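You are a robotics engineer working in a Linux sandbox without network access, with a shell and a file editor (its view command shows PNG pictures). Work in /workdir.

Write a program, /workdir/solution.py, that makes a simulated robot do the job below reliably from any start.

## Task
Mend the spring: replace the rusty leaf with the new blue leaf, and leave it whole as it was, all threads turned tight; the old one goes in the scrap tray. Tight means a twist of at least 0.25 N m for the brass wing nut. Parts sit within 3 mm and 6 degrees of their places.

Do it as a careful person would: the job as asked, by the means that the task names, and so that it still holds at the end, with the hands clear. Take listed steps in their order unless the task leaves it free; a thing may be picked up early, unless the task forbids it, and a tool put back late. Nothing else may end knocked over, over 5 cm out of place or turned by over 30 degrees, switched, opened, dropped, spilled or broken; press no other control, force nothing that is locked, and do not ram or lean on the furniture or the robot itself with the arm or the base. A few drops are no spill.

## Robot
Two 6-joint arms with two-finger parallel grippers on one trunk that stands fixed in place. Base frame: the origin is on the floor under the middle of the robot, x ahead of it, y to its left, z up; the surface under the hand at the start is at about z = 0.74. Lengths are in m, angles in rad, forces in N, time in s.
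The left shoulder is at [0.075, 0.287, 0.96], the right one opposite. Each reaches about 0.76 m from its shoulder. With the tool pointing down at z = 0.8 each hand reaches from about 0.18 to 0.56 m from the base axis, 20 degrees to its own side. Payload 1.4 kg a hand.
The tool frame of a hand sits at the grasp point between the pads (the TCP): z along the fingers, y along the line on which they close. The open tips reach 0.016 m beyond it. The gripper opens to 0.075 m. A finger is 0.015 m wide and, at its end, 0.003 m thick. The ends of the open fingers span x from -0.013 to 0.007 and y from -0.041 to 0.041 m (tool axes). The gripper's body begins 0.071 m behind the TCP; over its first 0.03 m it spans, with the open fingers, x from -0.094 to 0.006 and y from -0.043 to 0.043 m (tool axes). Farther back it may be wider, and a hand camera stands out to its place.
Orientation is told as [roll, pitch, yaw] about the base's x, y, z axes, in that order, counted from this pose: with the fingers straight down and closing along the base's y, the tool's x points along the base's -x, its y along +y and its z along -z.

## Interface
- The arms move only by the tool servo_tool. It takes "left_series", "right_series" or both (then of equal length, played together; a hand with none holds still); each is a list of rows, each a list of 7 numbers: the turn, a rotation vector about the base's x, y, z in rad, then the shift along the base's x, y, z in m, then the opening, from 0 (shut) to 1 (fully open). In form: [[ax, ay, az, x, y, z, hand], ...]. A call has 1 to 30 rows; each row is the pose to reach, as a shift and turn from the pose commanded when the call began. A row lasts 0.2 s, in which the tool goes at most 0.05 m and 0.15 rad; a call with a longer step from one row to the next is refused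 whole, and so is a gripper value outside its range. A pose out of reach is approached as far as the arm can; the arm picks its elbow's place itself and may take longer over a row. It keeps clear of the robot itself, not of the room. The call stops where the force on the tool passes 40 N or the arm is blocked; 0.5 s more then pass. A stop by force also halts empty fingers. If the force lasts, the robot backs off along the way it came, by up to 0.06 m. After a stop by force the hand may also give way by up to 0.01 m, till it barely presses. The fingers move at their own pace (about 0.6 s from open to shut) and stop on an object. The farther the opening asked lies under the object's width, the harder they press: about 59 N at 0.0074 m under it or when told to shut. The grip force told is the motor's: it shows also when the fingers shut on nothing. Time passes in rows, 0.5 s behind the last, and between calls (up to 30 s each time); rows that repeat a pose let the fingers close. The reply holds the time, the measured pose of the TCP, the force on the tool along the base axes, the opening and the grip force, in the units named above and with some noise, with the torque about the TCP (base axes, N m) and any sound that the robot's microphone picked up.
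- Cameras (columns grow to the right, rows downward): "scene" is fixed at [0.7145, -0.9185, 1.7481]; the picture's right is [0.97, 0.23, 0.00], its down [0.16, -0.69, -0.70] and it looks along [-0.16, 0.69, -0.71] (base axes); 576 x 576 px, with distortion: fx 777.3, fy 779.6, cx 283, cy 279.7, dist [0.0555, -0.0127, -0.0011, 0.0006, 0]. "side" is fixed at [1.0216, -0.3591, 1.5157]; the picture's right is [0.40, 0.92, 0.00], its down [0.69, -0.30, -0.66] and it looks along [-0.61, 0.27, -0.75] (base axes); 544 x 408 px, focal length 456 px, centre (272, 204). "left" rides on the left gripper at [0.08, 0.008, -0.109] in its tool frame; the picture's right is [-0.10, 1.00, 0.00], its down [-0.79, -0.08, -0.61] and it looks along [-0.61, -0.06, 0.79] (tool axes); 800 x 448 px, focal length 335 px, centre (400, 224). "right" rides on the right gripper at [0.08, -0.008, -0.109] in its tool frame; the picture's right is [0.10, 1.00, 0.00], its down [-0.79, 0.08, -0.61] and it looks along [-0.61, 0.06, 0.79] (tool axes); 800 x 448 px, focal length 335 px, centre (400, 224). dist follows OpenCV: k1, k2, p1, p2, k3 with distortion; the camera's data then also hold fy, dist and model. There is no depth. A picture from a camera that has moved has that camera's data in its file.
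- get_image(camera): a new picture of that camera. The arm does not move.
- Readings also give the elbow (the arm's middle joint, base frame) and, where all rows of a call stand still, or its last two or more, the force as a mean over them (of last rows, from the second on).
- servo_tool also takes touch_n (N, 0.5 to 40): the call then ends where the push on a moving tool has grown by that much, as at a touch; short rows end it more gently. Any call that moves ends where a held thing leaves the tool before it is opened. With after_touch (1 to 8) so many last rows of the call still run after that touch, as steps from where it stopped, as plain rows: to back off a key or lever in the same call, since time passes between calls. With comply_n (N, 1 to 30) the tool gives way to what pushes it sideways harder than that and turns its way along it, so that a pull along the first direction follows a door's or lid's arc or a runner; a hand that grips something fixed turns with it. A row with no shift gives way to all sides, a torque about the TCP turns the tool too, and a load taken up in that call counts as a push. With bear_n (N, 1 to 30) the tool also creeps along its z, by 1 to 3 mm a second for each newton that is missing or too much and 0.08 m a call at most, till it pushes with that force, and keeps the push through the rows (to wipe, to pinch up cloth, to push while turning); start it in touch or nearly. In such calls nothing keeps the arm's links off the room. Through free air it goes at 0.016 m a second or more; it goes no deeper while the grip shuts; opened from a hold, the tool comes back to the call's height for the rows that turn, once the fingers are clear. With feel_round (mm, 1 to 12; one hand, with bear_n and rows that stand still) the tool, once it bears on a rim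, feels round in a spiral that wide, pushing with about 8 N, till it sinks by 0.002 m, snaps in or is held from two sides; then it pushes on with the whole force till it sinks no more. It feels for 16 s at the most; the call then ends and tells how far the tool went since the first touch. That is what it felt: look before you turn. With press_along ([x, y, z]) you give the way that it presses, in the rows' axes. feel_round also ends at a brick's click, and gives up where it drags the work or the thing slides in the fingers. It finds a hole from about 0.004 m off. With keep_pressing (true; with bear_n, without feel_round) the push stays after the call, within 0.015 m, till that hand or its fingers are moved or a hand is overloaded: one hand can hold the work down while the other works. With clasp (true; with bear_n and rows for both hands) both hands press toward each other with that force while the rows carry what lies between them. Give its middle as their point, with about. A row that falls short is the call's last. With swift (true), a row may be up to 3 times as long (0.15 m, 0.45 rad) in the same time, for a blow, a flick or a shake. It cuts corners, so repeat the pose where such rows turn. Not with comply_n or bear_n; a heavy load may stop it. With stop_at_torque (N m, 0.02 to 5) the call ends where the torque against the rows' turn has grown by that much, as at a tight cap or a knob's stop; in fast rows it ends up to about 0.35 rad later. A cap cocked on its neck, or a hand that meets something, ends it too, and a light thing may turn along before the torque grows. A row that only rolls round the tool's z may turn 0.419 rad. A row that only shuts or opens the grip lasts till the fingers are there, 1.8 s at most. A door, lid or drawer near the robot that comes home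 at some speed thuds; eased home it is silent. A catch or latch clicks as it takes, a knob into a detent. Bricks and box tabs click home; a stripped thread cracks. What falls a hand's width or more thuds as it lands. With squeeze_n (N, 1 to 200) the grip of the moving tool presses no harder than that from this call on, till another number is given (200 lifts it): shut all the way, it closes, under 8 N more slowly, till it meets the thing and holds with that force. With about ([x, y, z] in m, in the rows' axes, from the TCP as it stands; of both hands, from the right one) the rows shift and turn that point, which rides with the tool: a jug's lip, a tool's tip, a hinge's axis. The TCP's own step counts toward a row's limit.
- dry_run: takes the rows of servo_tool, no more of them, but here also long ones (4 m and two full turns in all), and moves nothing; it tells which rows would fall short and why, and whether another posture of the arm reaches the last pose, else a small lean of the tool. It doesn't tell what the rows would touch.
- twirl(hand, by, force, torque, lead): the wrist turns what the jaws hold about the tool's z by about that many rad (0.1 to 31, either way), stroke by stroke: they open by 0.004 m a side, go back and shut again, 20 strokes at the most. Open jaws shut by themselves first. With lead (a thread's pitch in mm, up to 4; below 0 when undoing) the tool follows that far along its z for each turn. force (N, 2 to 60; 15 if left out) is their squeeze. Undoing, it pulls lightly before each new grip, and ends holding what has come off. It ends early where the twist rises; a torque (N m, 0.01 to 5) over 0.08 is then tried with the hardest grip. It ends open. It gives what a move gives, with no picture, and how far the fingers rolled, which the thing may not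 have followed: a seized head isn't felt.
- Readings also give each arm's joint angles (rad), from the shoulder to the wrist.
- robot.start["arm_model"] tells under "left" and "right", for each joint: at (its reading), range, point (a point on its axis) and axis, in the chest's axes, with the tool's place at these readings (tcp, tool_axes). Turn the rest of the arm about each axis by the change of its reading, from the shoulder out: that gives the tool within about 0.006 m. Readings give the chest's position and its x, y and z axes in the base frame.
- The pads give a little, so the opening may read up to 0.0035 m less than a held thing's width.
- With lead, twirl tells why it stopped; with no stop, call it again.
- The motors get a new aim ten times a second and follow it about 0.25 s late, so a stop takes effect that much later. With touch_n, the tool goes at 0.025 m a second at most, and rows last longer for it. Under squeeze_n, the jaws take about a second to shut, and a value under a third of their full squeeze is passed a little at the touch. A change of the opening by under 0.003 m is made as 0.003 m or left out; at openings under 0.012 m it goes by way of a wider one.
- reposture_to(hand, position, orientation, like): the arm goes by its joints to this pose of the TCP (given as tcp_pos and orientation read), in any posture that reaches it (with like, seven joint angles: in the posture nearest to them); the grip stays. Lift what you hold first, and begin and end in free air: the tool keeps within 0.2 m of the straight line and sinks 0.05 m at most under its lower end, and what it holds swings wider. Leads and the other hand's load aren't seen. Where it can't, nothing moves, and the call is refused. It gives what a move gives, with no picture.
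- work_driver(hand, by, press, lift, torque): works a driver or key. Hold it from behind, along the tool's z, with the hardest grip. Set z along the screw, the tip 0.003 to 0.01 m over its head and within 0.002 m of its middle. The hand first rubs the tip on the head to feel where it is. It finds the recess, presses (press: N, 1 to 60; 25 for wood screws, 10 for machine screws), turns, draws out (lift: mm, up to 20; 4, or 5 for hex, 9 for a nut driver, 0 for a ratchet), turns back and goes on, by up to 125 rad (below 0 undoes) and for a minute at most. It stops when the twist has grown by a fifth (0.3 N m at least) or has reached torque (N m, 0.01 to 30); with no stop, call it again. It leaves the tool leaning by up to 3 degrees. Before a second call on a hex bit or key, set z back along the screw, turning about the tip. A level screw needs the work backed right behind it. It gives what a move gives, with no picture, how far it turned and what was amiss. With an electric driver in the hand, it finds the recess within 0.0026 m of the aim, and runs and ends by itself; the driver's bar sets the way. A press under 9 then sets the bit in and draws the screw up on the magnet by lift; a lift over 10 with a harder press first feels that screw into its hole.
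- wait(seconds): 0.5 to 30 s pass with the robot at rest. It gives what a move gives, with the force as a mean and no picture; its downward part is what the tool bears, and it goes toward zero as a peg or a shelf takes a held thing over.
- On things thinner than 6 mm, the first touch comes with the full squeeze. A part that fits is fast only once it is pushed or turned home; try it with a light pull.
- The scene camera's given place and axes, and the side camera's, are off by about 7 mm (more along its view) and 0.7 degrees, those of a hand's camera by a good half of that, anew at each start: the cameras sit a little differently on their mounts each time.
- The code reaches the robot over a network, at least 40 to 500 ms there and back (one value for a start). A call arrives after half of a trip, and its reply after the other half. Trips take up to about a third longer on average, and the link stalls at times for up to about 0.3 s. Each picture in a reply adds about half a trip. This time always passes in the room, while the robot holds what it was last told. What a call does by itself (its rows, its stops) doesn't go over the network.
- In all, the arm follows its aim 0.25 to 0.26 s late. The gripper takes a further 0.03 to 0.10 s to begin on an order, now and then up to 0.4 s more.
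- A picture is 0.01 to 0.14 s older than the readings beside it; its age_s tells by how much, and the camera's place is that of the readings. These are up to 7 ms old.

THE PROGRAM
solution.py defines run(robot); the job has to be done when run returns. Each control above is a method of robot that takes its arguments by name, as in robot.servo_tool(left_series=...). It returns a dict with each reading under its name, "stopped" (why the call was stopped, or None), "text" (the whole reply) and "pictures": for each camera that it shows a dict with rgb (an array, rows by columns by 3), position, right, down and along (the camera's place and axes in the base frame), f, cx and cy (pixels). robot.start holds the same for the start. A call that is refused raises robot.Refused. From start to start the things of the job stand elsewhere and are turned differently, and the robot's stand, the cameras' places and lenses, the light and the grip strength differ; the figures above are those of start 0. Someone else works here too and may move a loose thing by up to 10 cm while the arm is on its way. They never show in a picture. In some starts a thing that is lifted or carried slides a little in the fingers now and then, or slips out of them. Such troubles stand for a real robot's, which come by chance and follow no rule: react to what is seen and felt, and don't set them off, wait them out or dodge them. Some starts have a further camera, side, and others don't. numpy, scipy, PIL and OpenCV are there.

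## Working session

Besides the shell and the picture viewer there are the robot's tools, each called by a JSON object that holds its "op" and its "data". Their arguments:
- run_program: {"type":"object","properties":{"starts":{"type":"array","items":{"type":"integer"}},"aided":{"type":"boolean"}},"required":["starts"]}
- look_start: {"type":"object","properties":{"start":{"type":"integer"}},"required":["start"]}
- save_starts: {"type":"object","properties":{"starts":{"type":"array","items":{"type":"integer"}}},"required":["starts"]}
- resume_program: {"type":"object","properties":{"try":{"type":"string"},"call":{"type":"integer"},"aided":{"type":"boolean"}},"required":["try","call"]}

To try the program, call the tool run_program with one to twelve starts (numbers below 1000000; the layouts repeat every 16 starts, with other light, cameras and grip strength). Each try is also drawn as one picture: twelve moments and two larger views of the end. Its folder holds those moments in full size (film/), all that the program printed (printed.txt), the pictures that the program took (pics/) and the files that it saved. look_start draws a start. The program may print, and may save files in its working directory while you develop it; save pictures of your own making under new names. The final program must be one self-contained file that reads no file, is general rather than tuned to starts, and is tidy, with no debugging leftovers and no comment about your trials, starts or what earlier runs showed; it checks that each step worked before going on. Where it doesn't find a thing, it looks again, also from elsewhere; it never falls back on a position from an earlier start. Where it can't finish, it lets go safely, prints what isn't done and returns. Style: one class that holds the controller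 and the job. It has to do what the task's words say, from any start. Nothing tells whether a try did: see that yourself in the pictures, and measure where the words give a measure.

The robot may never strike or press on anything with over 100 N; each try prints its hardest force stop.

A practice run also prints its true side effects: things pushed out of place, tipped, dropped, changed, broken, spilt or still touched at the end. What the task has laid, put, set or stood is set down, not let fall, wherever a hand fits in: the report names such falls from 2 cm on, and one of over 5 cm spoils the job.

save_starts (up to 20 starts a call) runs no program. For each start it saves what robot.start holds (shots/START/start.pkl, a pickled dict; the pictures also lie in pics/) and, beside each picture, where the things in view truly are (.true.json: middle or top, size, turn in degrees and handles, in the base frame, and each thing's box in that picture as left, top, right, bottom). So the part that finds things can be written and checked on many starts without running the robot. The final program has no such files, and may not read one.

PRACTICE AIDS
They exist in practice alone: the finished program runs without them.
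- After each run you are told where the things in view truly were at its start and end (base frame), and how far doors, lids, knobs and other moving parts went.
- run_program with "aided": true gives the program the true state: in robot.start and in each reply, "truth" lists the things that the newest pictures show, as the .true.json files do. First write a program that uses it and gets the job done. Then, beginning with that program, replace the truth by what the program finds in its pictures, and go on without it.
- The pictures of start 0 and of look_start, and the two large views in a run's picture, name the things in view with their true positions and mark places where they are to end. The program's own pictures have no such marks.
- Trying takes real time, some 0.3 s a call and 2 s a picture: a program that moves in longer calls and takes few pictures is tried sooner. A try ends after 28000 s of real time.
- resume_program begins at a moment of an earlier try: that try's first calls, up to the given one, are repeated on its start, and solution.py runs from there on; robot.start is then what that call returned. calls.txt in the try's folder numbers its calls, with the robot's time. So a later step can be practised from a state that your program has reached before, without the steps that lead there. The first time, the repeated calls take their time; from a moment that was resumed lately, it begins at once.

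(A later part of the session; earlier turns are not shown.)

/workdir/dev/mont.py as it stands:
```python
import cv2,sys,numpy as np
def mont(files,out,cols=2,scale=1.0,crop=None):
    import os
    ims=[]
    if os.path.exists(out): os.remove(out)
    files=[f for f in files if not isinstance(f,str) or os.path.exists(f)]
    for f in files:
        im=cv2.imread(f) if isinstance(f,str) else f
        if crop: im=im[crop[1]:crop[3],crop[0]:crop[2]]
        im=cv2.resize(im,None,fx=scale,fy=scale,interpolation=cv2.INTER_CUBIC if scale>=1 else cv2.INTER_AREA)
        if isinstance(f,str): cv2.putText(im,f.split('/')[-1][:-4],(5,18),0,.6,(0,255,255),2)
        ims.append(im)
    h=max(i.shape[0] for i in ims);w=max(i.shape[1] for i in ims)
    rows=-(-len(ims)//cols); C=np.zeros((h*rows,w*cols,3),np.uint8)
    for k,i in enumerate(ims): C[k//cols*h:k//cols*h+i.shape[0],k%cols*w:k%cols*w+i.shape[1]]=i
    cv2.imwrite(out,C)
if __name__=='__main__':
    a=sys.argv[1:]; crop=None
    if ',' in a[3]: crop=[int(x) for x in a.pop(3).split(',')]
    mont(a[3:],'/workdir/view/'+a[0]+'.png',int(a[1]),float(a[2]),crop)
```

View /workdir/view/a.png

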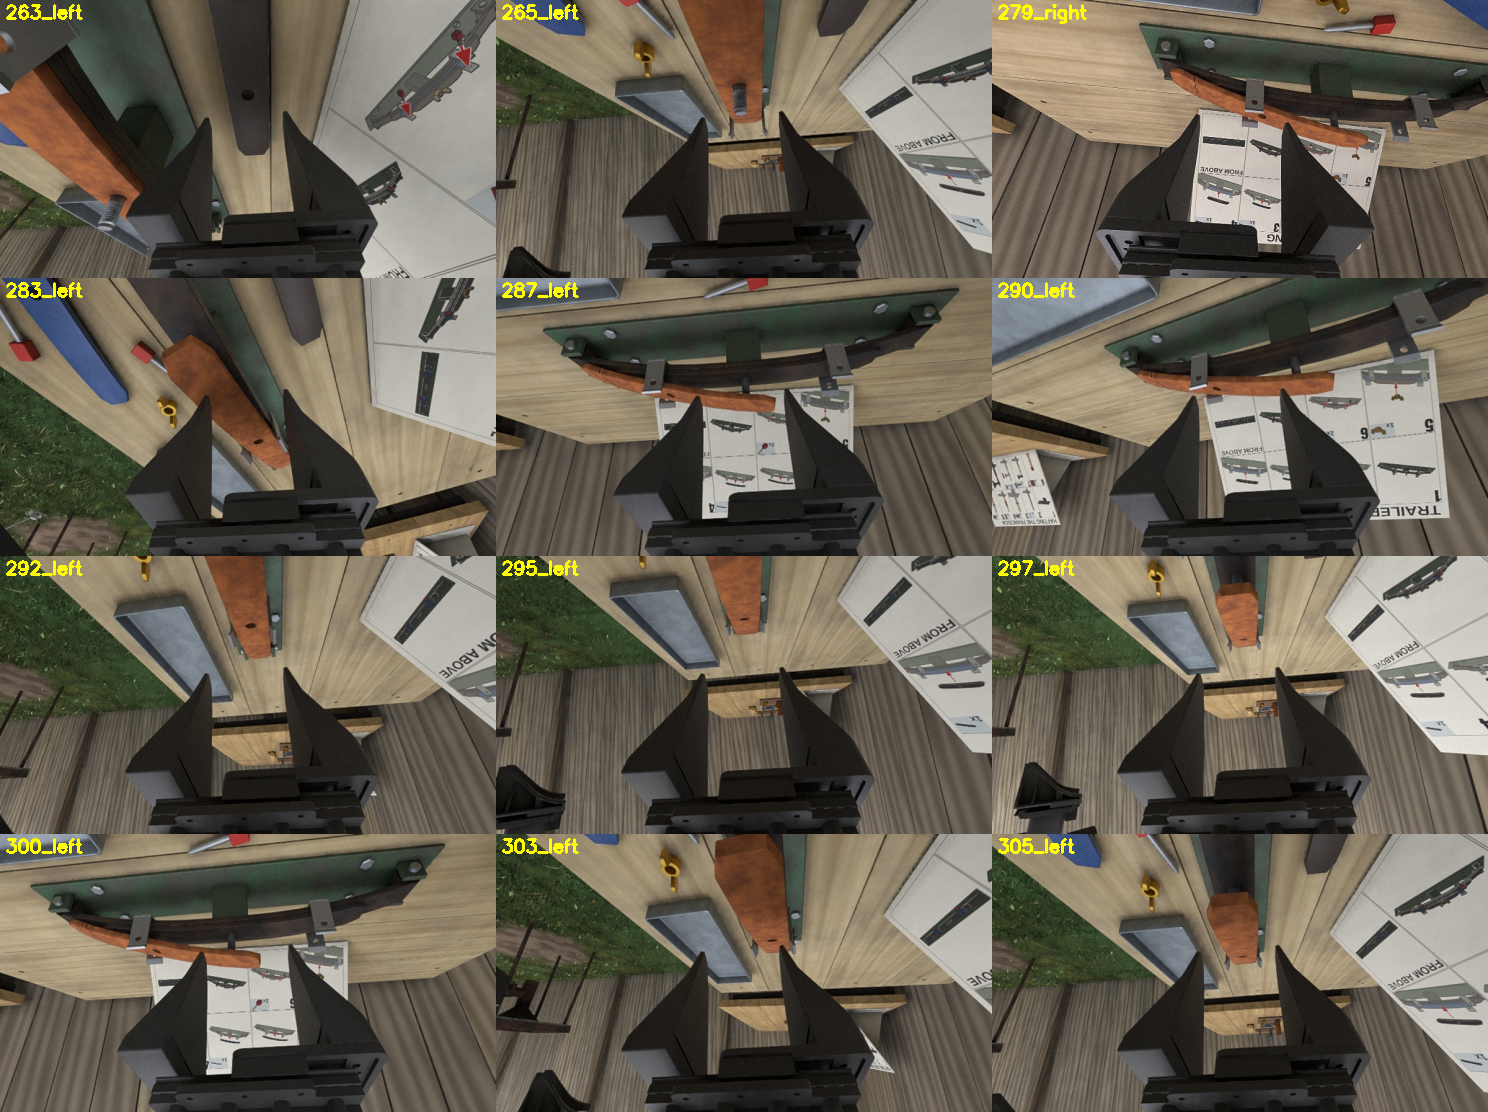

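```bash
cd /workdir; R=runs/075_start1415/pics; python3 dev/mont.py a 3 0.62 $R/{337,341,343,350,352,362}_left.png; sed -n 259,300p runs/075_start1415/calls.txt | tr '\n' ';'; cat dev/use.sh; cat dev/k.py | head -60
```

```text
259 765.9 s get_image;260 769.5 s servo_tool;261 769.9 s get_image;262 773.0 s servo_tool;263 774.7 s servo_tool;264 776.4 s servo_tool;265 778.2 s servo_tool;266 780.6 s servo_tool;267 782.2 s servo_tool;268 787.0 s servo_tool;269 788.7 s servo_tool;270 790.5 s servo_tool;271 792.2 s servo_tool;272 794.0 s servo_tool;273 795.9 s wait;274 797.8 s servo_tool;275 807.5 s servo_tool;276 810.2 s servo_tool;277 811.9 s servo_tool;278 813.7 s servo_tool;279 815.4 s servo_tool;280 817.4 s servo_tool;281 819.2 s servo_tool;282 821.0 s servo_tool;283 822.7 s servo_tool;284 824.4 s servo_tool;285 826.2 s servo_tool;286 828.0 s servo_tool;287 829.7 s servo_tool;288 831.4 s servo_tool;289 833.1 s servo_tool;290 834.5 s servo_tool;291 836.5 s servo_tool;292 836.9 s get_image;293 848.0 s servo_tool;294 853.2 s servo_tool;295 853.6 s get_image;296 856.3 s servo_tool;297 856.8 s get_image;298 859.8 s servo_tool;299 861.5 s servo_tool;300 863.1 s servo_tool;printf "import sys\nsys.path.insert(0,'/workdir/dev')\nfrom $1 import run\n" > /workdir/solution.py
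"""full flow with logs and a checkpoint after each step; resumes from /workdir/dev/from.txt if robot.start is not a true start"""
from h import *
from h import _print
import traceback
class K(Dev):
    first=0
    def steps(s):
        def wrap(k,title,step):
            def go():
                print('=== step',k,title);step();s.checkpoint(str(k+1));_print('%d:#%d'%(k,s.robot.n),end=' ');s.dump()
            return title,go
        return [wrap(k,*e) for k,e in enumerate(super().steps())][s.first:s.last]
    def recover(s):
        super().recover();s.checkpoint('r%d'%s.robot.n)
    drops=None
    flip=()
    def stack(s,name):
        s.fake=name if name in s.flip else None
        super().stack(name)
    fake=None
    def upright(s,name): return name!=s.fake and super().upright(name)
    def turn_over(s,name):
        _print('[#%d turn %s]'%(s.robot.n,name),end=' ')
        super().turn_over(name);s.fake=None;s.flip=[n for n in s.flip if n!=name]
    def play(s,hand,commands,**o):
        """dev: lets go on purpose now and then, to practise the recovery"""
        arm=s.arms[hand]
        if s.drops is None:
            a=open('/workdir/dev/drop.txt').read().split();s.chance,s.drops,s.which=float(a[0]),int(a[1]),a[2:]
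            s.rng=np.random.default_rng(int(abs(s.base[0,3])*1e4)%100000+s.robot.n+int(time.time()))
        if arm.held and s.upright(arm.held) and s.drops and len(commands)>3 and (not s.which or any(w in arm.held for w in s.which)) and not o:
            P=[s.tool(hand,j)@s.parts[arm.held].pose for j in commands]
            if norm(P[-1][:3,3]-s.place_of(arm.held)[:3,3])>28 and max(p[2,3] for p in P)>32 and s.rng.random()<s.chance:
                ok=[i for i in range(1,min(len(P),14)) if P[i][2,3]>28 and not(s.parts[arm.held].fitted and 'pin' in arm.held and P[i][1,3]>-95)]
                if ok:
                    r=s.rng.choice(ok);s.drops-=1
                    stop=super().play(hand,commands[:r+1])
                    if stop: return stop
                    print('  #%d DROP'%s.robot.n,arm.held,fmt(s.place_of(arm.held)));_print('[#%d DROP %s at %s]'%(s.robot.n,arm.held,s.place_of(arm.held)[:3,3].round()),end=' ')
                    arm.opening=s.parts[arm.held].width+7;super().play(hand,commands[r:r+3]);arm.aim=arm.joints
                    return 'dropped'
        return super().play(hand,commands,**o)
    def attempt(s,action):
        def go():
            try: action()
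            except Exception as e:
                print('!! #%d'%s.robot.n,traceback.format_exc());_print('[#%d %s]'%(s.robot.n,str(e)[:90]),end=' ');raise
        return super().attempt(go)
def run(robot):
    t=time.time()
    if robot.start['time']>1:
        L=[l.split() for l in open('/workdir/dev/from.txt') if l.strip()]
        def miss(l):
            r=pickle.load(open(l[0],'rb'))[1]['reply'];return sum(norm(np.subtract(r[h+'_tcp_pos'],robot.start[h+'_tcp_pos'])) for h in HANDS)+1e-4*abs(r['time']-robot.start['time'])
        path,first,*last=min(L,key=miss)
        s=K.restore(robot,path);s.drops=None;s.first=int(first);s.last=int(last[0]) if last else 99
    else: s=K(Spy(robot));s.last=99
    exec(open('/workdir/dev/pre.txt').read())
    try: s.mend()
    finally: s.dump();_print('t=%.0f real=%.0f'%(s.reply['time'],time.time()-t))
```

View /workdir/view/a.png

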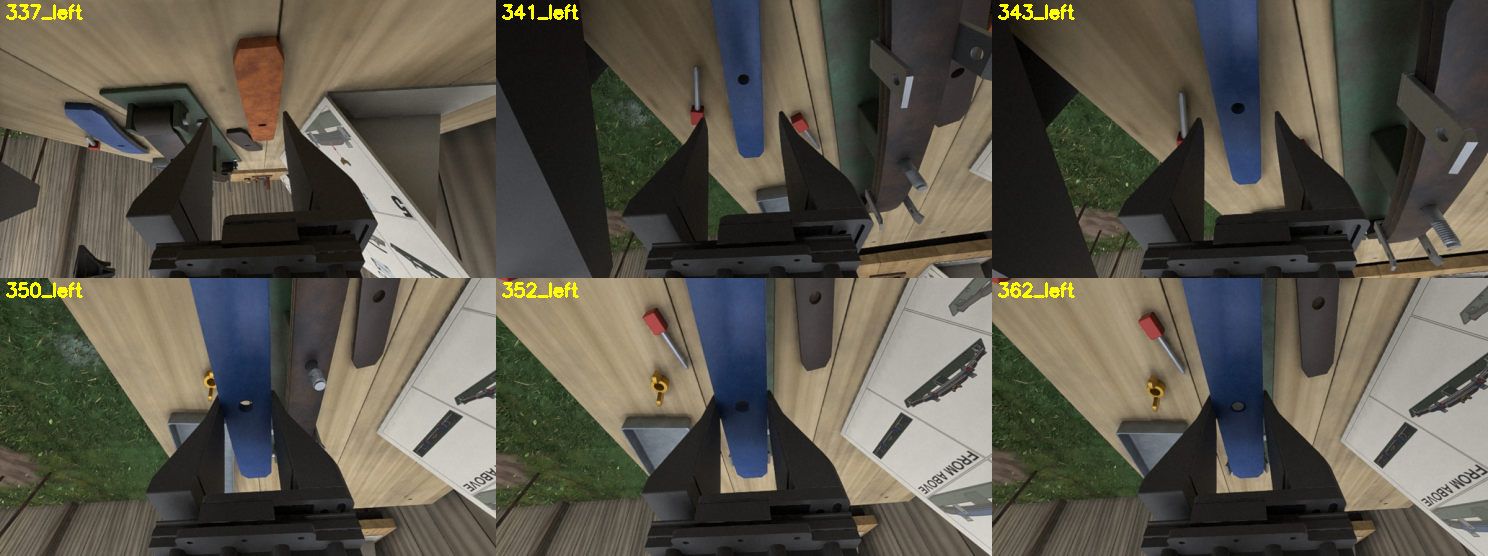

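```bash
cd /workdir; sh dev/use.sh k; cat dev/drop.txt; cat dev/pre.txt
```

```text
0 0
```

{"op": "run_program", "data": {"starts": [1415,1408]}}

```text
start 1415: the program ran to its end; ended at 1385 s after 573 calls; force stops 0; side effects: none; picture: runs/076_start1415/film.png
truly, at the start (base frame, m): long black leaf middle [0.435, 0.152, 0.804], turned -45.0 degrees; blue leaf middle [0.343, 0.187, 0.749], turned -132.0 degrees; short black leaf middle [0.435, 0.152, 0.826], turned -45.0 degrees; red clip pin middle [0.354, 0.224, 0.824], turned -45.0 degrees; red clip pin middle [0.507, 0.071, 0.824], turned -45.0 degrees; brass wing nut middle [0.435, 0.152, 0.844], turned -45.0 degrees; rusty leaf middle [0.435, 0.152, 0.815], turned -45.0 degrees; scrap top [0.53, -0.134, 0.744], turned -45.0 degrees; scrap tray middle [0.53, -0.134, 0.752], turned -45.0 degrees; leaflet middle [0.614, 0.338, 0.873], turned -46.0 degrees
truly, at the end (base frame, m): long black leaf middle [0.435, 0.152, 0.804], turned -45.0 degrees; blue leaf middle [0.435, 0.152, 0.815], turned -45.0 degrees; short black leaf middle [0.434, 0.152, 0.826], turned -45.0 degrees; red clip pin middle [0.353, 0.223, 0.824], turned -45.0 degrees; red clip pin middle [0.505, 0.07, 0.824], turned -44.0 degrees; brass wing nut middle [0.435, 0.152, 0.844], turned 42.0 degrees; rusty leaf middle [0.527, -0.132, 0.753], turned -45.0 degrees; scrap top [0.53, -0.134, 0.744], turned -45.0 degrees; leaflet middle [0.614, 0.338, 0.873], turned -46.0 degrees; scrap tray middle [0.53, -0.134, 0.752], turned -45.0 degrees
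0:#13 1:#29 2:#46 3:#63 4:#197 5:#218 6:#238 7:#267 8:#294 9:#460 10:#510 11:#572 12:#572 13:#573 t=1385 real=984

start 1408: the program ran to its end; ended at 1406 s after 571 calls; force stops 0; side effects: none; picture: runs/076_start1408/film.png
truly, at the start (base frame, m): long black leaf middle [0.47, 0.046, 0.804], turned -45.0 degrees; blue leaf middle [0.281, 0.096, 0.749], turned -50.0 degrees; short black leaf middle [0.47, 0.046, 0.826], turned -45.0 degrees; red clip pin middle [0.389, 0.118, 0.824], turned -45.0 degrees; red clip pin middle [0.542, -0.035, 0.824], turned -45.0 degrees; brass wing nut middle [0.47, 0.046, 0.844], turned -45.0 degrees; rusty leaf middle [0.47, 0.046, 0.815], turned -45.0 degrees; scrap top [0.566, -0.24, 0.744], turned -45.0 degrees; scrap tray middle [0.566, -0.24, 0.752], turned -45.0 degrees
truly, at the end (base frame, m): long black leaf middle [0.47, 0.046, 0.804], turned -45.0 degrees; blue leaf middle [0.471, 0.046, 0.815], turned -45.0 degrees; short black leaf middle [0.469, 0.046, 0.826], turned -45.0 degrees; red clip pin middle [0.389, 0.118, 0.824], turned -44.0 degrees; red clip pin middle [0.542, -0.035, 0.824], turned -45.0 degrees; brass wing nut middle [0.47, 0.046, 0.844], turned 27.0 degrees; rusty leaf middle [0.56, -0.237, 0.753], turned -41.0 degrees; scrap top [0.566, -0.24, 0.744], turned -45.0 degrees; scrap tray middle [0.566, -0.24, 0.752], turned -45.0 degrees; leaflet middle [0.69, 0.267, 0.873], turned -39.0 degrees
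0:#13 1:#13 2:#30 3:#46 4:#185 5:#205 6:#252 7:#282 8:#315 9:#484 10:#527 11:#570 12:#570 13:#571 t=1406 real=1012
```

```bash
cd /workdir; sed -n 95,470p src/d_ctl.py
```

```text
    def take_readings(self, reply):
        self.reply = reply
        for hand, arm in self.arms.items():
            arm.width = reply[hand + "_grip_width"] * 1000
            self.set_joints(hand, reading_pose(reply, hand), np.array(reply[hand + "_joint angles"])[arm.real])

    def set_joints(self, hand, reading, guess):
        arm = self.arms[hand]
        joints = inverse(arm, reading, guess, 0.3)
        arm.travel += norm(joints - arm.joints)
        arm.joints = joints

    def node(self, hand, joints):
        """A posture of an arm, with the tool's pose as the motors tell it."""
        arm = self.arms[hand]
        pose, jacobian = forward(arm, joints)
        pose = self.base @ pose
        return SimpleNamespace(hand=hand, joints=joints, load=arm.load, pose=pose,
                               travel=arm.travel + norm(joints - arm.joints),
                               basis=error_basis(pose, np.kron(np.eye(2), self.base[:3, :3]) @ jacobian))

    def shared_error(self, node, others):
        bases = np.array([other.basis for other in others])
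        return np.einsum("af,nf,nbf->anb", node.basis, error_variances(node, others), bases).reshape(6, -1)

    def learn(self, node, true_pose, covariance):
        """Add a sighting to the Gaussian process that tells how far the motors' readings are off."""
        node.error, node.noise = gap(node.pose, true_pose), covariance + spread(0.1, 0.03)
        self.sightings = self.sightings[:10] + self.sightings[10:][-110:] + [node]
        gram = np.vstack([self.shared_error(each, self.sightings) for each in self.sightings])
        for i, each in enumerate(self.sightings):
            gram[6 * i:6 * i + 6, 6 * i:6 * i + 6] += each.noise
        self.precision = inv(gram)
        weights = self.precision @ np.concatenate([each.error for each in self.sightings])
        self.terms = np.array([w @ each.basis for w, each in zip(weights.reshape(-1, 6), self.sightings)])

    def error_terms(self, node):
        if not self.sightings:
            return np.zeros(node.basis.shape[1])
        return (error_variances(node, self.sightings) * self.terms).sum(0)

    def doubt(self, node):
        covariance = self.shared_error(node, [node])
        if self.sightings:
            shared = self.shared_error(node, self.sightings)
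            covariance = covariance - shared @ self.precision @ shared.T
        return (covariance + covariance.T) / 2

    def robot_frame(self):
        """Where the robot's base stands, by all sightings so far."""
        return nudge(np.eye(4), self.error_terms(self.node("left", self.arms["left"].joints))[:6]) @ self.base

    def tool(self, hand, joints=None):
        """The true pose of the tool, now or at other joint angles."""
        node = self.node(hand, self.arms[hand].joints if joints is None else joints)
        return nudge(node.pose, node.basis @ self.error_terms(node))

    def joints_for(self, hand, goal, joints):
        """The joint angles, near the given ones, that truly bring the tool to the goal."""
        for _ in range(4):
            before, node = joints, self.node(hand, joints)
            reading = inv(self.base) @ nudge(goal, -node.basis @ self.error_terms(node))
            joints = inverse(self.arms[hand], reading, joints)
            if np.abs(joints - before).max() < 0.004:
                break
        return joints

    # ------------------------------------------------------------ moving

    def play(self, hand, commands, **options):
        """Send the arm through these joint angles. Tells why it stopped, if it did."""
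        arm = self.arms[hand]
        while commands:
            commands, start = in_short_steps(arm, [arm.command, *commands]), forward(arm, arm.command)[0]
            steps = [gap(start, forward(arm, joints)[0]) for joints in commands[:30]]
            rows = [[*step[3:].tolist(), *(step[:3] / 1000).tolist(), arm.opening / FULL_OPENING] for step in steps]
            self.take_readings(self.robot.servo_tool(**{hand + "_series": rows}, **options))
            if self.reply["stopped"]:
                arm.command, arm.lead = arm.joints, -arm.sag
                return self.reply["stopped"]
            arm.command = arm.joints + commands[-1] - arm.aim if self.fell_short() else commands[len(rows) - 1]
            commands = commands[30:]
        return None

    def fell_short(self):
        return "out of reach" in self.reply["text"]

    def drive(self, hand, *goals, stride=30.0, push=(0, 0, 0), **options):
        """Go through the goals in straight lines, leading each joint by its friction, its sag and the force on it."""
        arm = self.arms[hand]
        arm.parked, force = False, np.add(push, (0, 0, arm.load)) @ self.base[:3, :3]
        pose, joints, commands = self.tool(hand), arm.joints, []
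        for goal in goals:
            way = gap(pose, goal)
            count = max(int(max(norm(way[:3]) / stride, norm(way[3:]) / 0.13)) + 1, 3 // len(goals))
            for share in np.arange(1, count + 1) / count:
                arm.aim = self.joints_for(hand, nudge(pose, way * share), joints)
                arm.lead, joints = friction_lead(arm.lead, arm.aim - joints), arm.aim
                command = arm.aim + arm.lead + arm.sag + force @ forward(arm, joints)[1][:3] / JOINT_STIFFNESS
                commands.append(np.clip(command, *arm.limits))
            pose = goal
        return self.play(hand, commands + commands[-1:], **options)

    def press(self, hand, *goals, stride=4.0, push=(0, 0, 0)):
        """Drive toward a pose that something may keep the hand from, and push on that with a force."""
        stop = self.drive(hand, *goals, stride=stride, push=push)
        require(not stop, stop)

    def take_up(self, hand):
        """Add to the joints' lead what they fell short by in the last move."""
        arm = self.arms[hand]
        short = np.clip(arm.aim - arm.joints, -0.03, 0.03) * (not self.fell_short())
        arm.sag, arm.lead = arm.sag + 0.2 * short, arm.lead + 0.7 * short

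    def move(self, hand, *goals, tolerance=12.0, stride=30.0):
        """Drive through free air, then correct the last pose till it is within the tolerance."""
        arm = self.arms[hand]
        sag, misses = arm.sag, []
        while len(misses) < 10:
            self.press(hand, *(goals[-1:] if misses else goals), stride=stride)
            off = gap(self.tool(hand), goals[-1])
            misses.append(norm(off[:3]))
            force = norm(np.add(self.reply[hand + "_force"], (0, 0, arm.load)))
            if len(misses) > 2 and (force > 16 or (min(misses[-3:]) > 4 and (force > 6 or self.fell_short()))):
                arm.sag, arm.lead = sag, arm.lead + arm.sag - sag
                break
            self.take_up(hand)
            if norm(off[:3] / tolerance) < 1 and norm(off[3:]) < 0.015 + 0.004 * np.max(tolerance):
                return
        if misses[-1] > 15:
            arm.setbacks.append(goals[-1])
            raise RuntimeError(f"something is in the {hand} hand's way")

    def set_opening(self, hand, opening):
        arm = self.arms[hand]
        arm.opening = float(opening)
        self.play(hand, [arm.command])

    def route(self, hand, goal):
        """Tool poses on the way to the goal, in an arc over the work and round what stands higher."""
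        arm, start, robot = self.arms[hand], self.tool(hand), self.robot_frame()
        way = gap(start, goal)
        count = int(max(norm(way[:2]) / 22, norm(way[3:]) / 0.11)) + 2
        end = min((self.joints_for(hand, goal, arm.zero + (0, 0, 0, 0, 0, roll)) for roll in (0, -2, 2)),
                  key=lambda joints: not near(self.tool(hand, joints), goal, 60, 15))
        direct = np.array([self.tool(hand, joints) for joints in np.linspace(arm.joints, end, count)])
        direct[:, 2, 3], share = np.linspace((start[2, 3], 0), (goal[2, 3], 1), count).T
        points, field = hand_points(hand, max(arm.opening, arm.width)), overhead(self.obstacles(arm.held))
        if arm.held:
            points = np.vstack([points, carry(self.parts[arm.held].pose, self.parts[arm.held].shape.points)])
        routes = []
        for bulge, angle in [(0, 0), *product((35, 70, 110), np.arange(8) * np.pi / 4)]:
            route = direct.copy()
            route[:, :2, 3] += np.outer(bulge * (2 - np.abs(4 * share - 2)).clip(0, 1), (np.cos(angle), np.sin(angle)))
            heights, low = route[:, 2, 3], np.ones(count, bool)
            enough = np.minimum(clearance(field, level(0, 0, np.maximum(180 - heights, 0), 0) @ route, points) - 1, 18)
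            while low.any():
                low[low] = clearance(field, route[low], points) < enough[low]
                heights[low] += 6
            arch = np.minimum(np.maximum.accumulate(heights), np.maximum.accumulate(heights[::-1])[::-1])
            heights[:] = np.maximum(heights, np.minimum(ndimage.maximum_filter1d(arch, 5), 185))
            for _ in range(12):
                beyond = np.isinf(strain(arm, inv(robot) @ route))
                inward = carry(robot, arm.points[0])[:2] - route[beyond, :2, 3]
                route[beyond, :2, 3] += 3 * inward / norm(inward, axis=1)[:, None]
            crowded = (np.maximum(18 - clearance(field, route, points), 0) ** 2).sum()
            routes.append((crowded + bulge / 2 + 100 * beyond.sum(), route))
            if crowded < 15:
                break
        return min(routes, key=lambda each: each[0])[1]

    def travel(self, hand, goal, tolerance=12.0):
        self.move(hand, *self.route(hand, goal), goal, tolerance=tolerance)

    def park(self, *hands):
        for hand in hands:
            if not self.arms[hand].parked:
                self.travel(hand, self.robot_frame() @ grip((275, 365 if hand == "left" else -365, 1000), 0, 3), 25.0)
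                self.arms[hand].parked = True

    # ------------------------------------------------------------ seeing

    def place_of(self, name):
        for hand, arm in self.arms.items():
            if arm.held == name:
                return self.tool(hand) @ self.parts[name].pose
        return self.parts[name].pose

    def bodies(self, view):
        """All that is known to stand before the camera, in its frame."""
        bodies = {name: (part.shape, inv(view.pose) @ self.place_of(name))
                  for name, part in self.parts.items() if part.pose is not None}
        bodies["trunk"] = (TRUNK, inv(view.pose) @ self.robot_frame())
        if view.camera in HANDS:
            arm = self.arms[view.camera]
            bodies["gripper"] = (gripper_solid(view.camera, arm.width), inv(arm.mount))
        return bodies

    def picture(self, camera):
        return self.robot.get_image(camera=camera)["pictures"][camera]

    def calibrate_mount(self, hand, picture):
        """Find how the camera sits on its hand from the outline of the open fingers."""
        arm, view = self.arms[hand], read_picture(picture)
        arm.told_mount = inv(forward(arm, arm.joints)[0]) @ view.told
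        shape = gripper_solid(hand, arm.width)
        view.size = view.size - (0, 18)
        points, across = outline(view, {"gripper": (shape, inv(arm.told_mount))}, ["gripper"], 3.0)
        bright = np.maximum(np.clip((view.shade.mean(2) - 135) / 25, 0, 1), 1 - view.maps[DARK] * 3).clip(0, 1)
        best = np.zeros(3)
        for span, blur in ((12, 5), (3, 2), (1, 1)):
            grid = np.stack(np.meshgrid(*[np.linspace(-span, span, 13)] * 3), -1).reshape(-1, 3)
            offsets = best + grid * (0.8, 0.8, 1.5)
            image, pixels = cv2.GaussianBlur(bright, (0, 0), blur), project(view, points + offsets[:, None])
            contrast = pick(image, pixels + 1.5 * blur * across) - pick(image, pixels - 1.5 * blur * across)
            best = offsets[contrast.mean(1).argmax()]
        anchor = shift(*best)
        result = fit(view, {"gripper": (shape, anchor @ inv(arm.told_mount))}, ["gripper"], anchor, spread(3, 0.45))
        arm.mount = arm.told_mount @ inv(anchor @ nudge(np.eye(4), result.step))
        return result.agreement > 0.4

    def find_stand(self, pictures):
        """Set the frame of the stand from the picture that shows the whole spring best."""
        whole = {name: (part.shape, part.pose) for name, part in self.parts.items() if part.fitted}
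        found = []
        for camera, picture in pictures.items():
            view = read_picture(picture)
            view.pose, self.woods[camera] = shift(z=-TABLE_HEIGHT) @ view.told, view.wood
            place, score = spot(view, whole, (450, 0), 450)
            found.append((score * (0.75 if camera in HANDS else 1), place))
        score, place = max(found, key=lambda each: each[0])
        self.base, self.sightings = inv(shift(z=TABLE_HEIGHT) @ place), []
        return score > 0.17

    def look(self, camera, picture=None):
        """Take a picture, and measure the camera's pose by the spring wherever that shows in it."""
        view = read_picture(picture or self.picture(camera), self.woods[camera])
        view.camera = camera
        if camera in HANDS:
            arm = self.arms[camera]
            self.set_joints(camera, view.told @ inv(arm.told_mount), arm.joints)
            node, pivot = self.node(camera, arm.joints), self.tool(camera)
            view.pose, covariance = pivot @ arm.mount, 2 * self.doubt(node) + spread(1.5, 0.5)
        else:
            pivot, covariance = np.eye(4), spread((20, 20, 12), (0.8, 0.8, 2.5))
            view.pose = self.robot_frame() @ view.told
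        bodies, anchor = self.bodies(view), shift(*pivot[:3, 3])
        world = [name for name in bodies if name not in ("gripper", *(arm.held for arm in self.arms.values()))]
        result = fit(view, bodies, [name for name in world if name in self.parts and self.parts[name].fitted],
                     inv(view.pose) @ anchor, covariance, world)
        view.sure = result.agreement > 0.45 and len(result.points) > 200
        if view.sure:
            correction = anchor @ inv(nudge(np.eye(4), result.step)) @ inv(anchor)
            view.pose = correction @ view.pose
            if camera in HANDS:
                trust = min(len(result.points) / 600, 1) ** 2
                self.learn(node, correction @ pivot, inv(trust * result.information + inv(covariance)))
                view.pose = self.tool(camera) @ arm.mount
        if camera in HANDS and self.sightings:
            shown = np.float32(~cover(view, self.bodies(view).values()))
            self.votes += [plan_view(view, image, (0, 0), AXES[0][-1], CELL, 0).T
                           for image in (shown * view.maps[WOOD], shown)]
        return view

    def measure(self, view, name, covariance, least=0.45):
        """Refine the pose of a part from a picture. Gives how well it matches, or zero if it doesn't show there."""
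        bodies, part = self.bodies(view), self.parts[name]
        result = fit(view, bodies, [name], bodies[name][1], covariance)
        if result.agreement < least or result.score < 0.65:
            return 0.0
        part.pose = part.pose @ nudge(np.eye(4), result.step)
        return result.agreement * result.score

    def measure_lying(self, view, name, reach):
        """Measure a part that lies within about this reach of its pose: flat, or else propped up on something."""
        part = self.parts[name]
        floor = TRAY_FLOOR if self.in_tray(name) else part.floor
        given, flat = part.pose, level(*part.pose[:2, 3], floor, heading(part.pose))[0] @ part.rest
        best = (0.0, flat)
        for pose, height, tilt, worth in ((flat, 0.3, 0.2, 1), (flat, 3, 1.5, 0.87),
                                          (given, 7, 8, 0.75), (None, 3, 8, 0.75)):
            if best[0] < 0.58:
                part.pose = part.pose if pose is None else pose
                covariance = spread((reach / 2, reach / 2, height), (tilt, tilt, 2 + reach / 4))
                match = self.measure(view, name, turned_spread(covariance, part.rest), 0.45 / worth)
                if carry(part.pose, part.shape.corners)[:, 2].min() > -9:
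                    best = max(best, (worth * match, part.pose), key=lambda each: each[0])
        match, part.pose = best
        vars(part).update(max(part.lies, key=lambda lie: lie["rest"][2, :3] @ part.pose[2, :3]))
        if self.daring and part.rest[2, :3] @ part.pose[2, :3] > 0.96:
            # Where a slight tilt has led nowhere, the part is handled as if it lay flat.
            part.pose[:3, :3] = (turn("z", heading(part.pose)) @ part.rest)[:3, :3]
        return match

    def measure_fitted(self, view, name):
        """Measure a part that is on the spring, where it can't sit lower than its home. Tells whether it is there."""
        part = self.parts[name]
        likely = nudge(part.home, np.clip(gap(part.home, part.pose), *part.freedom))
        for covariance in part.play:
            part.pose = likely
            if self.measure(view, name, covariance) and part.pose[2, 3] > part.home[2, 3] - 5:
                return True
        return False

    def in_tray(self, name):
        part, tray = self.parts[name], self.parts["tray"]
        if part is tray or part.pose is None or tray.pose is None:
            return False
        return (np.abs(carry(inv(tray.pose) @ part.pose, part.shape.corners)[:, :2]) < (156, 51)).all()

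    def measure_held(self, hand):
        """Look how the held part sits between the fingers, where it may have slid or tipped."""
        arm, view = self.arms[hand], self.look(hand)
        part = self.parts[arm.held]
        view.maps[HOLE] = 1   # up in the air a hole need not look dark
        # A picture tells little about distance, so the part is taken to slide across the line of sight.
        for covariance in (spread((2, 0.7, 0.4), (1, 2, 1)), spread((7, 0.7, 2), (1.5, 12, 2))):
            part.pose = arm.grasped
            if self.measure(view, arm.held, turned_spread(covariance, turn("y", 36) @ arm.grasped)):
                if not near(part.pose, arm.grasped, 3, 4):
                    arm.grasped = part.pose
                return view
        raise RuntimeError(f"the {arm.held} is not where it was in the hand")

    def find_loose(self, views, name, middle, radius, floor=0.0):
        """Search round the middle for a part. Gives the states of it that match, and leaves it in the best one."""
        part, card = self.parts[name], np.float32(ndimage.binary_erosion(self.card(), iterations=4, border_value=1))

        def barred(x, y):
            return np.abs(y) > LEAF_HALF_WIDTH + 5 if floor else pick(card, (np.dstack([y, x]) - AXES[0][0]) / CELL)

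        def locate(view, lie, middle, radius):
            vars(part).update(lie, pose=None, floor=floor)
            others, body = self.bodies(view), (part.shape, shift(z=floor) @ part.rest)
            covers = [others.pop(each) for each in ("gripper", "trunk") if each in others]
            return spot(view, {name: body}, middle, radius, covers, others.values(), barred)

        before = dict(vars(part))
        found = [(*locate(view, part.lies[0], middle, radius), view) for view in views]
        for place, score, view in sorted(found, key=lambda each: -each[1]):
            matches = [(0.0, before)]
            for lie in part.lies if score > 0.25 else ():
                pose = locate(view, lie, place[:2, 3], 25)[0] @ shift(z=floor) @ lie["rest"]
                for likeness in lie.get("likenesses", [np.eye(4)]):
                    vars(part).update(lie, pose=pose @ likeness)
                    match = self.measure_lying(view, name, 24 if name == "tray" else 12)
                    matches.append((match * (1.1 if lie["rest"] is before["rest"] else 1), dict(vars(part))))
            matches.sort(key=lambda each: -each[0])
            vars(part).update(matches[0][1])
            if matches[0][0]:
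                return [state for match, state in matches if match]
        return []

    def upright(self, name):
        return self.parts[name].rest[2, 2] > 0.9

    def raised(self, name):
        """Whether a part is on the spring, or leans on something."""
        return self.parts[name].pose[2, 3] > self.parts[name].rest[2, 3] + 15

    def ready(self, name):
        """Whether a part can go to its place the way it lies; the rusty leaf may be scrapped on its back."""
        return self.upright(name) or (name == "rusty leaf" and self.parts[name].slant is None)

    def survey_views(self):
        """Pictures of the whole table: from above the spring, to either side, and then from all cameras."""
        self.park("right")
        views = []
        for pose in (grip((-70, -20, 210), heading(self.base), 10),
                     self.robot_frame() @ grip((290, 270, 990), -75, -15),
                     self.robot_frame() @ grip((270, 380, 990), 100, -15)):
            self.travel("left", pose)
            views.append(self.look("left"))
        self.park("left")
        return views + [self.look(camera) for camera in self.robot.start["pictures"]]
```

```bash
cd /workdir; sed -n 470,726p src/d_ctl.py
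```

```text
    def take_post(self, tools, costs):
        """Bring a hand to the one of these poses that costs least to look from. Tells which hand, if any."""
        field = overhead(self.obstacles())
        costs = costs + np.array([self.effort(field, hand, tools, 60) + self.arms[hand].parked for hand in HANDS])
        which, best = np.unravel_index(costs.argmin(), costs.shape)
        if np.isinf(costs.min()):
            return None
        self.park(HANDS[1 - which])
        self.arms[HANDS[which]].opening = 60.0
        self.attempt(partial(self.travel, HANDS[which], tools[best]))
        return HANDS[which]

    def overlook(self, x, y, *bearings, slant=0):
        """Pictures of a place on the table from above, if possible at this slant and facing one of the bearings."""
        yaws, leans = np.array(list(product(range(0, 360, 15), (-10, 0, 15, 30, 45)))).T
        tools = np.array([grip((x, y, 0), yaw, lean) @ shift(z=-190) for yaw, lean in zip(yaws, leans)])
        facing = np.cos(np.radians(np.subtract.outer(yaws, bearings))).max(1)
        view = clearance(self.obstacles(), tools, np.linspace((80, 0, -109), (12, 0, 145), 24))
        hand = self.take_post(tools, np.abs(leans - slant) / 15 - 3 * facing - view.clip(-4) / 4)
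        return [self.look(hand)] if hand else []

    def forget(self, name):
        part = self.parts[name]
        if part.pose is not None:
            vars(part).update(part.lies[0], last_seen=part.pose, pose=None, fitted=False)

    def find_anywhere(self, views, name, middle, radius):
        """As find_loose, both on the table and on top of the spring."""
        top = max([76.0, *(part.home[2, 3] for key, part in self.parts.items() if "leaf" in key and part.fitted)])
        guesses = self.find_loose(views, name, middle, radius)
        return guesses if name == "tray" else guesses + self.find_loose(views[:1], name, (0, 0), 130, top)

    def find(self, name):
        """Make sure that the place of a part is known: look where it was last, and then all over the table."""
        part = self.parts[name]
        searches = [*(partial(self.overlook, *part.last_seen[:2, 3], bearing) for bearing in (90, 210, 330)),
                    self.survey_views,
                    *(partial(self.overlook, x, y, -y) for y in (-90, 90) for x in (-330, -110, 110, 330))]
        while part.pose is None:
            require(searches, f"the {name} is nowhere to be seen")
            views, part.pose = searches.pop(0)(), part.last_seen
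            part.fitted = bool(views) and name != "tray" and self.measure_fitted(views[0], name)
            if not part.fitted:
                part.pose = None
                guesses = self.find_anywhere(views, name, (0, -50), 430)
                if guesses and "leaf" in name:
                    self.look_again(name, views[:3], guesses)

    def look_again(self, name, views, guesses):
        """Only from its side does a leaf show which way up it lies and what it leans on. All pictures must agree."""
        part = self.parts[name]
        middle, yaw = part.pose[:2, 3], heading(part.pose)
        side_views = self.overlook(*middle, yaw - 90, yaw + 90, slant=30)

        def refined(guess):
            vars(part).update(guess)
            for covariance in (spread(5, 4), spread(2, 1.5)):
                match = sum(self.measure(view, name, covariance, 0.3) for view in side_views + views)
            return match, dict(vars(part))

        guesses = guesses + self.find_anywhere(side_views, name, middle, 100)
        vars(part).update(max(map(refined, guesses), key=lambda each: each[0])[1])

    # ------------------------------------------------------------ planning

    def table(self):
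        """For each cell of the plan, whether it is known to be table top: bare, or under a known thing."""
        wood, shown = (ndimage.uniform_filter(votes, 3) for votes in self.votes)
        top = (wood > 0.45 * shown) & (shown > 0.2)
        for name, part in self.parts.items():
            if part.pose is not None and all(arm.held != name for arm in self.arms.values()):
                cells = (carry(part.pose, part.shape.corners)[:, 1::-1] - AXES[0][0]) / CELL
                hull = cv2.convexHull(cells.round().astype(np.int32))
                top |= ndimage.binary_dilation(cv2.fillConvexPoly(np.zeros(top.shape), hull, 1), iterations=3)
        regions = ndimage.label(ndimage.binary_opening(ndimage.binary_closing(top, iterations=2), iterations=3))[0]
        return ndimage.binary_fill_holes(regions == regions[len(regions) // 2, len(regions) // 2])

    def card(self):
        """The cells behind the spring where no table top shows: there the instruction card stands, leaning back."""
        return ~self.table() & (AXES[1] >= 48)

    def obstacles(self, without=None, spots=False):
        """The field of distances to all but one part, and if asked to the spots kept for the others."""
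        field = np.full([len(axis) for axis in AXES], AMPLE, np.float32)
        card = self.card()
        card = (ndimage.distance_transform_edt(~card) - ndimage.distance_transform_edt(card)) * CELL
        for k in np.flatnonzero(AXES[2] < 280):
            back = int(0.45 * k)
            field[:, back:, k] = np.minimum(card[:, :card.shape[1] - back], AMPLE)
        stamp(field, TRUNK, self.robot_frame())
        for name, part in self.parts.items():
            for pose in (part.pose, part.spot if spots else None):
                if pose is not None and name != without:
                    stamp(field, part.shape, pose)
        return field

    def effort(self, field, hand, tools, opening, way_out=None):
        """What each tool pose costs in strain and crowding, coming from above; infinite where it can't be had."""
        arm, robot, points = self.arms[hand], inv(self.robot_frame()), hand_points(hand, opening)
        ends = [tools] if way_out is None else [tools, way_out @ tools]
        cost = np.max([strain(arm, robot @ shift(z=35) @ tools, 1 + self.daring),
                       *(strain(arm, robot @ end, self.daring) for end in ends)], 0)
        for pose in arm.setbacks:
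            apart = (tools - pose)[:, :3] * [(100, 100, 100, 1), (100, 100, 100, 1), (100, 100, 100, 0.3)]
            cost += 5 * np.exp(-(apart ** 2).sum((1, 2)) / 50 ** 2)
        body = points[points[:, 2] < -60]
        able = np.isfinite(cost)
        cost[able] += np.where((tools[able, 2, :3] @ body.T).min(1) + tools[able, 2, 3] > 6, 0, np.inf)
        for end in ends:
            able = np.isfinite(cost)
            cost[able] += crowding(clearance(field, end[able], points), 2 - 2 * self.daring, 16) / len(ends)
        return cost

    def ways(self, name, few, many, grips=None):
        """For each hand and grip: the effort of carrying the part between the best of few poses and each of many."""
        part, field = self.parts[name], overhead(self.obstacles(name))

        def effort(hand, pinched, poses):
            on_spring = poses[:, 2, 3].min() > 60
            cost = np.full(len(poses), np.inf if on_spring and hand not in part.fitters else 0.0)
            if not on_spring:
                cost += crowding(clearance(field, shift(z=10) @ poses, part.shape.points), 5 - 5 * self.daring, 10)
            able = np.isfinite(cost)
            cost[able] = self.effort(field, hand, poses[able] @ pinched, part.opening,
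                                     part.way_out if on_spring else None)
            return cost

        for hand, (cost, pinched) in grips or [(hand, each) for hand in HANDS for each in part.grips]:
            cost += 0 if grips else effort(hand, pinched, few).min()
            if np.isfinite(cost) and len(many):
                yield hand, pinched, cost + effort(hand, pinched, many)

    def onward(self, name, poses, goals):
        """The least effort of carrying the part from each of the poses to one of the goals."""
        return np.min([np.full(len(poses), np.inf), *(costs for _, _, costs in self.ways(name, goals, poses))], 0)

    def choose(self, name, goals, costs=0.0, start=None):
        """The hand, the grip and the goal for carrying the part with the least effort, if it can be done."""
        grips = [(hand, (0.0, inv(self.parts[name].pose))) for hand, arm in self.arms.items() if arm.held == name]
        start = self.place_of(name) if start is None else start
        plans = [((costs + efforts).min(), hand, pinched, goals[(costs + efforts).argmin()])
                 for hand, pinched, efforts in self.ways(name, start[None], goals, grips)]
        cost, *plan = min(plans, key=lambda each: each[0], default=(np.inf,))
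        return plan if np.isfinite(cost) else None

    def resting(self, name, poses):
        """What it costs to leave the part at each pose, so near the table's edge."""
        margins = np.float32(ndimage.distance_transform_edt(self.table()) * CELL)[..., None]
        return crowding(clearance(margins, poses, self.parts[name].shape.corners), 12, 40)

    def clear_spots(self, name, rest):
        """The places where there is room for the part to rest so, and their costs."""
        part = self.parts[name]
        x, y, yaw = np.meshgrid(np.arange(-420, 421, 14), np.arange(-252, 253, 12), np.arange(0, 360, 15))
        spots = level(x, y, 0, yaw) @ rest
        costs = norm(spots[:, :2, 3] - self.place_of(name)[:2, 3], axis=1) / 120 + self.resting(name, spots)
        spots, costs = spots[np.isfinite(costs)], costs[np.isfinite(costs)]
        costs += crowding(clearance(overhead(self.obstacles(name, True)), spots, part.shape.points), 12, AMPLE)
        return spots[np.isfinite(costs)], costs[np.isfinite(costs)]

    def free_spots(self, name, dead_end=100):
        """Places on the table to lay the part, and their costs: those from which it gets on easily cost less."""
        spots, costs = self.clear_spots(name, self.parts[name].rest)
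        return spots, costs + np.minimum(self.onward(name, spots, self.destinations(name)), dead_end)

    def destinations(self, name):
        """The poses at which a part may end; one that has fallen over first goes to where it can be righted."""
        part = self.parts[name]
        if not self.ready(name):
            spots, costs = self.clear_spots(name, part.rest if part.slant is None else part.slant)
            if part.slant is None:
                costs += np.min([efforts for _, _, efforts in self.turnings(name, spots)], 0)
            return spots[costs < costs.min() + 3]
        if name == "rusty leaf":
            x, y, yaw = np.meshgrid((-4, 0, 4), (-10, 0, 10), (-4, 0, 4, 176, 180, 184))
            return self.parts["tray"].pose @ level(x, y, TRAY_FLOOR, yaw) @ part.rest
        if name == "nut":
            return level(0, 0, NUT_MIDWAY, self.strokes.high + np.array([0, 180]))
        return part.home @ level(0, 0, 0, (0, 180) if "leaf" in name else 0)

    def turnings(self, name, poses):
        """Ways to turn a leaf end over end where it lies on its back: the hand, its grips, and the effort at each pose.

        The hand lifts one end till the leaf hangs, tilts to swing it past the plumb line, and comes down in an arc.
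        """
        part, field = self.parts[name], overhead(self.obstacles(name))
        handle = part.shape.corners[:, 0].max() - 24
        length, angles = 2 * handle + 24, np.radians(np.arange(0, 91, 10))
        places = np.c_[handle * (1 - 2 * np.sin(angles)), 0 * angles, 2.3 + (length + 12) * np.cos(angles)]
        places = np.vstack([(handle, 0, 2.3), places[0], places])
        for hand, yaw, end in product(HANDS, (0, 180), (1, -1)):
            leans = (15, 25, 70, 70, 30) if end > 0 else (30, 70, 25, 25, 15)
            leans = np.interp(range(len(places)), (0, 1, 2, 4, 9), leans)
            way = [pinch(place * (end, 1, 1), 0, lean) for place, lean in zip(places, leans)]
            way = inv(part.rest) @ turn("z", yaw) @ way
            efforts = [self.effort(field, hand, poses @ way[k], part.opening) for k in (0, 1, 2, 6, -1)]
            yield hand, way, np.max(efforts, 0)

    def plan_turn(self, name):
        hand, way, effort = min(self.turnings(name, self.parts[name].pose[None]), key=lambda each: each[2][0])
        return (hand, way[0], way[1:]) if np.isfinite(effort[0]) and not self.raised(name) else None

    def plan_strokes(self):
        """Choose the hand, its lean and the half turn over which it works the nut."""
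        nut, field, yaws, plans = self.parts["nut"], overhead(self.obstacles("nut")), np.arange(-270, 271, 5), []
        for hand in HANDS:
            for lean in (10, 15, 20, 25):
                tools = level(0, 0, NUT_MIDWAY, yaws) @ pinch(NUT_HUB, 0, lean)
                costs = self.effort(field, hand, tools, nut.opening, shift(z=20))
                worst = ndimage.maximum_filter1d(costs, 37, mode="constant", cval=np.inf)
                plans.append((worst.min() + abs(lean - 15) / 10, hand, lean, yaws[worst.argmin()]))
        cost, hand, lean, middle = min(plans)
        require(np.isfinite(cost), "there is no room to turn the nut")
        self.strokes = SimpleNamespace(hand=hand, grip=pinch(NUT_HUB, 0, lean), low=middle - 90, high=middle + 90)
        nut.fitters, nut.lies[0]["grips"][:] = [hand], [(0.0, pinch(NUT_HUB, yaw, lean)) for yaw in (0, 180)]

    def drag_grips(self, name, field):
        """Cost, hand and grip for each way to pinch a lying part; the hand tilts away from what stands close by."""
        part, tilts = self.parts[name], np.array([0, -5, 5, -9, 9, -13, 13])
        opening = part.width + DRAG_PLAY
        heights = np.maximum(3 + 3.5 * self.daring, opening / 2 * np.abs(np.sin(np.radians(tilts))))
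        for hand, (point, yaw), lean in product(HANDS, part.handles, (-15, 0, 15, 30, 40)):
            grips = inv(part.rest) @ [pinch((*point, height), yaw, lean, tilt) for tilt, height in zip(tilts, heights)]
            costs = self.effort(field, hand, part.pose @ grips, opening) + np.abs(tilts) / 3
            if np.isfinite(costs.min()):
                yield costs.min() + abs(lean) / 30 + norm(point) / 50, hand, grips[costs.argmin()]

    def plan_drag(self, name):
        """The hand, the grip and the way for sliding a part toward where it can be picked up."""
        part, field = self.parts[name], self.obstacles(name)
        x, y, yaw = np.meshgrid(*[np.arange(-200, 201, 10)] * 2, np.arange(-90, 91, 5), indexing="ij")
        poses = level(x + part.pose[0, 3], y + part.pose[1, 3], 0, yaw + heading(part.pose)) @ part.rest
        start = len(poses) // 2
        # The part rides over the base plate, so only what stands higher than that is in its way.
        room = clearance(field[..., 3:9].min(2, keepdims=True), poses, part.shape.points)
        steps = 0.5 + crowding(room, min(2, room[start] - 1), 14)
        table_edge = AXES[1][self.table().any(0).argmax()] + 5
        steps[(poses[:, 1, :3] @ part.shape.corners.T).min(1) + poses[:, 1, 3] < table_edge] = np.inf
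        field, ends = overhead(field), np.full(len(poses), np.inf)
        some = np.flatnonzero(np.isfinite(steps) & ((x % 20 == 0) & (y % 20 == 0) & (yaw % 10 == 0)).ravel())
        ends[some] = 2 * crowding(clearance(field, poses[some], part.shape.points), 7, AMPLE)
        ends[some] += self.resting(name, poses[some])
        some = np.flatnonzero(np.isfinite(ends))
        ends[some] += self.onward(name, poses[some], self.destinations(name))
        to_go = np.minimum(ends, flood(ends.reshape(x.shape), steps.reshape(x.shape)).ravel() + 10)
        plans = []
        for cost, hand, pinched in sorted(self.drag_grips(name, field), key=lambda each: each[0])[:16]:
            costs = np.where(np.isfinite(to_go), steps, np.inf)
            tools = shift(z=DRAG_LIFT) @ poses[np.isfinite(costs)] @ pinched
            costs[np.isfinite(costs)] += self.effort(field, hand, tools, part.width + DRAG_PLAY)
            sums = flood(np.where((x == 0) & (y == 0) & (yaw == 0), 0, np.inf), 0.15 * costs.reshape(x.shape))
            totals = cost / 3 + sums.ravel() + to_go
            if totals.min() < totals[start]:
                way = trace_back(sums, np.unravel_index(totals.argmin(), x.shape))
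                plans.append((totals.min(), hand, pinched, poses[np.ravel_multi_index(way.T, x.shape)]))
        return min(plans, key=lambda plan: plan[0], default=[None])[1:]
```

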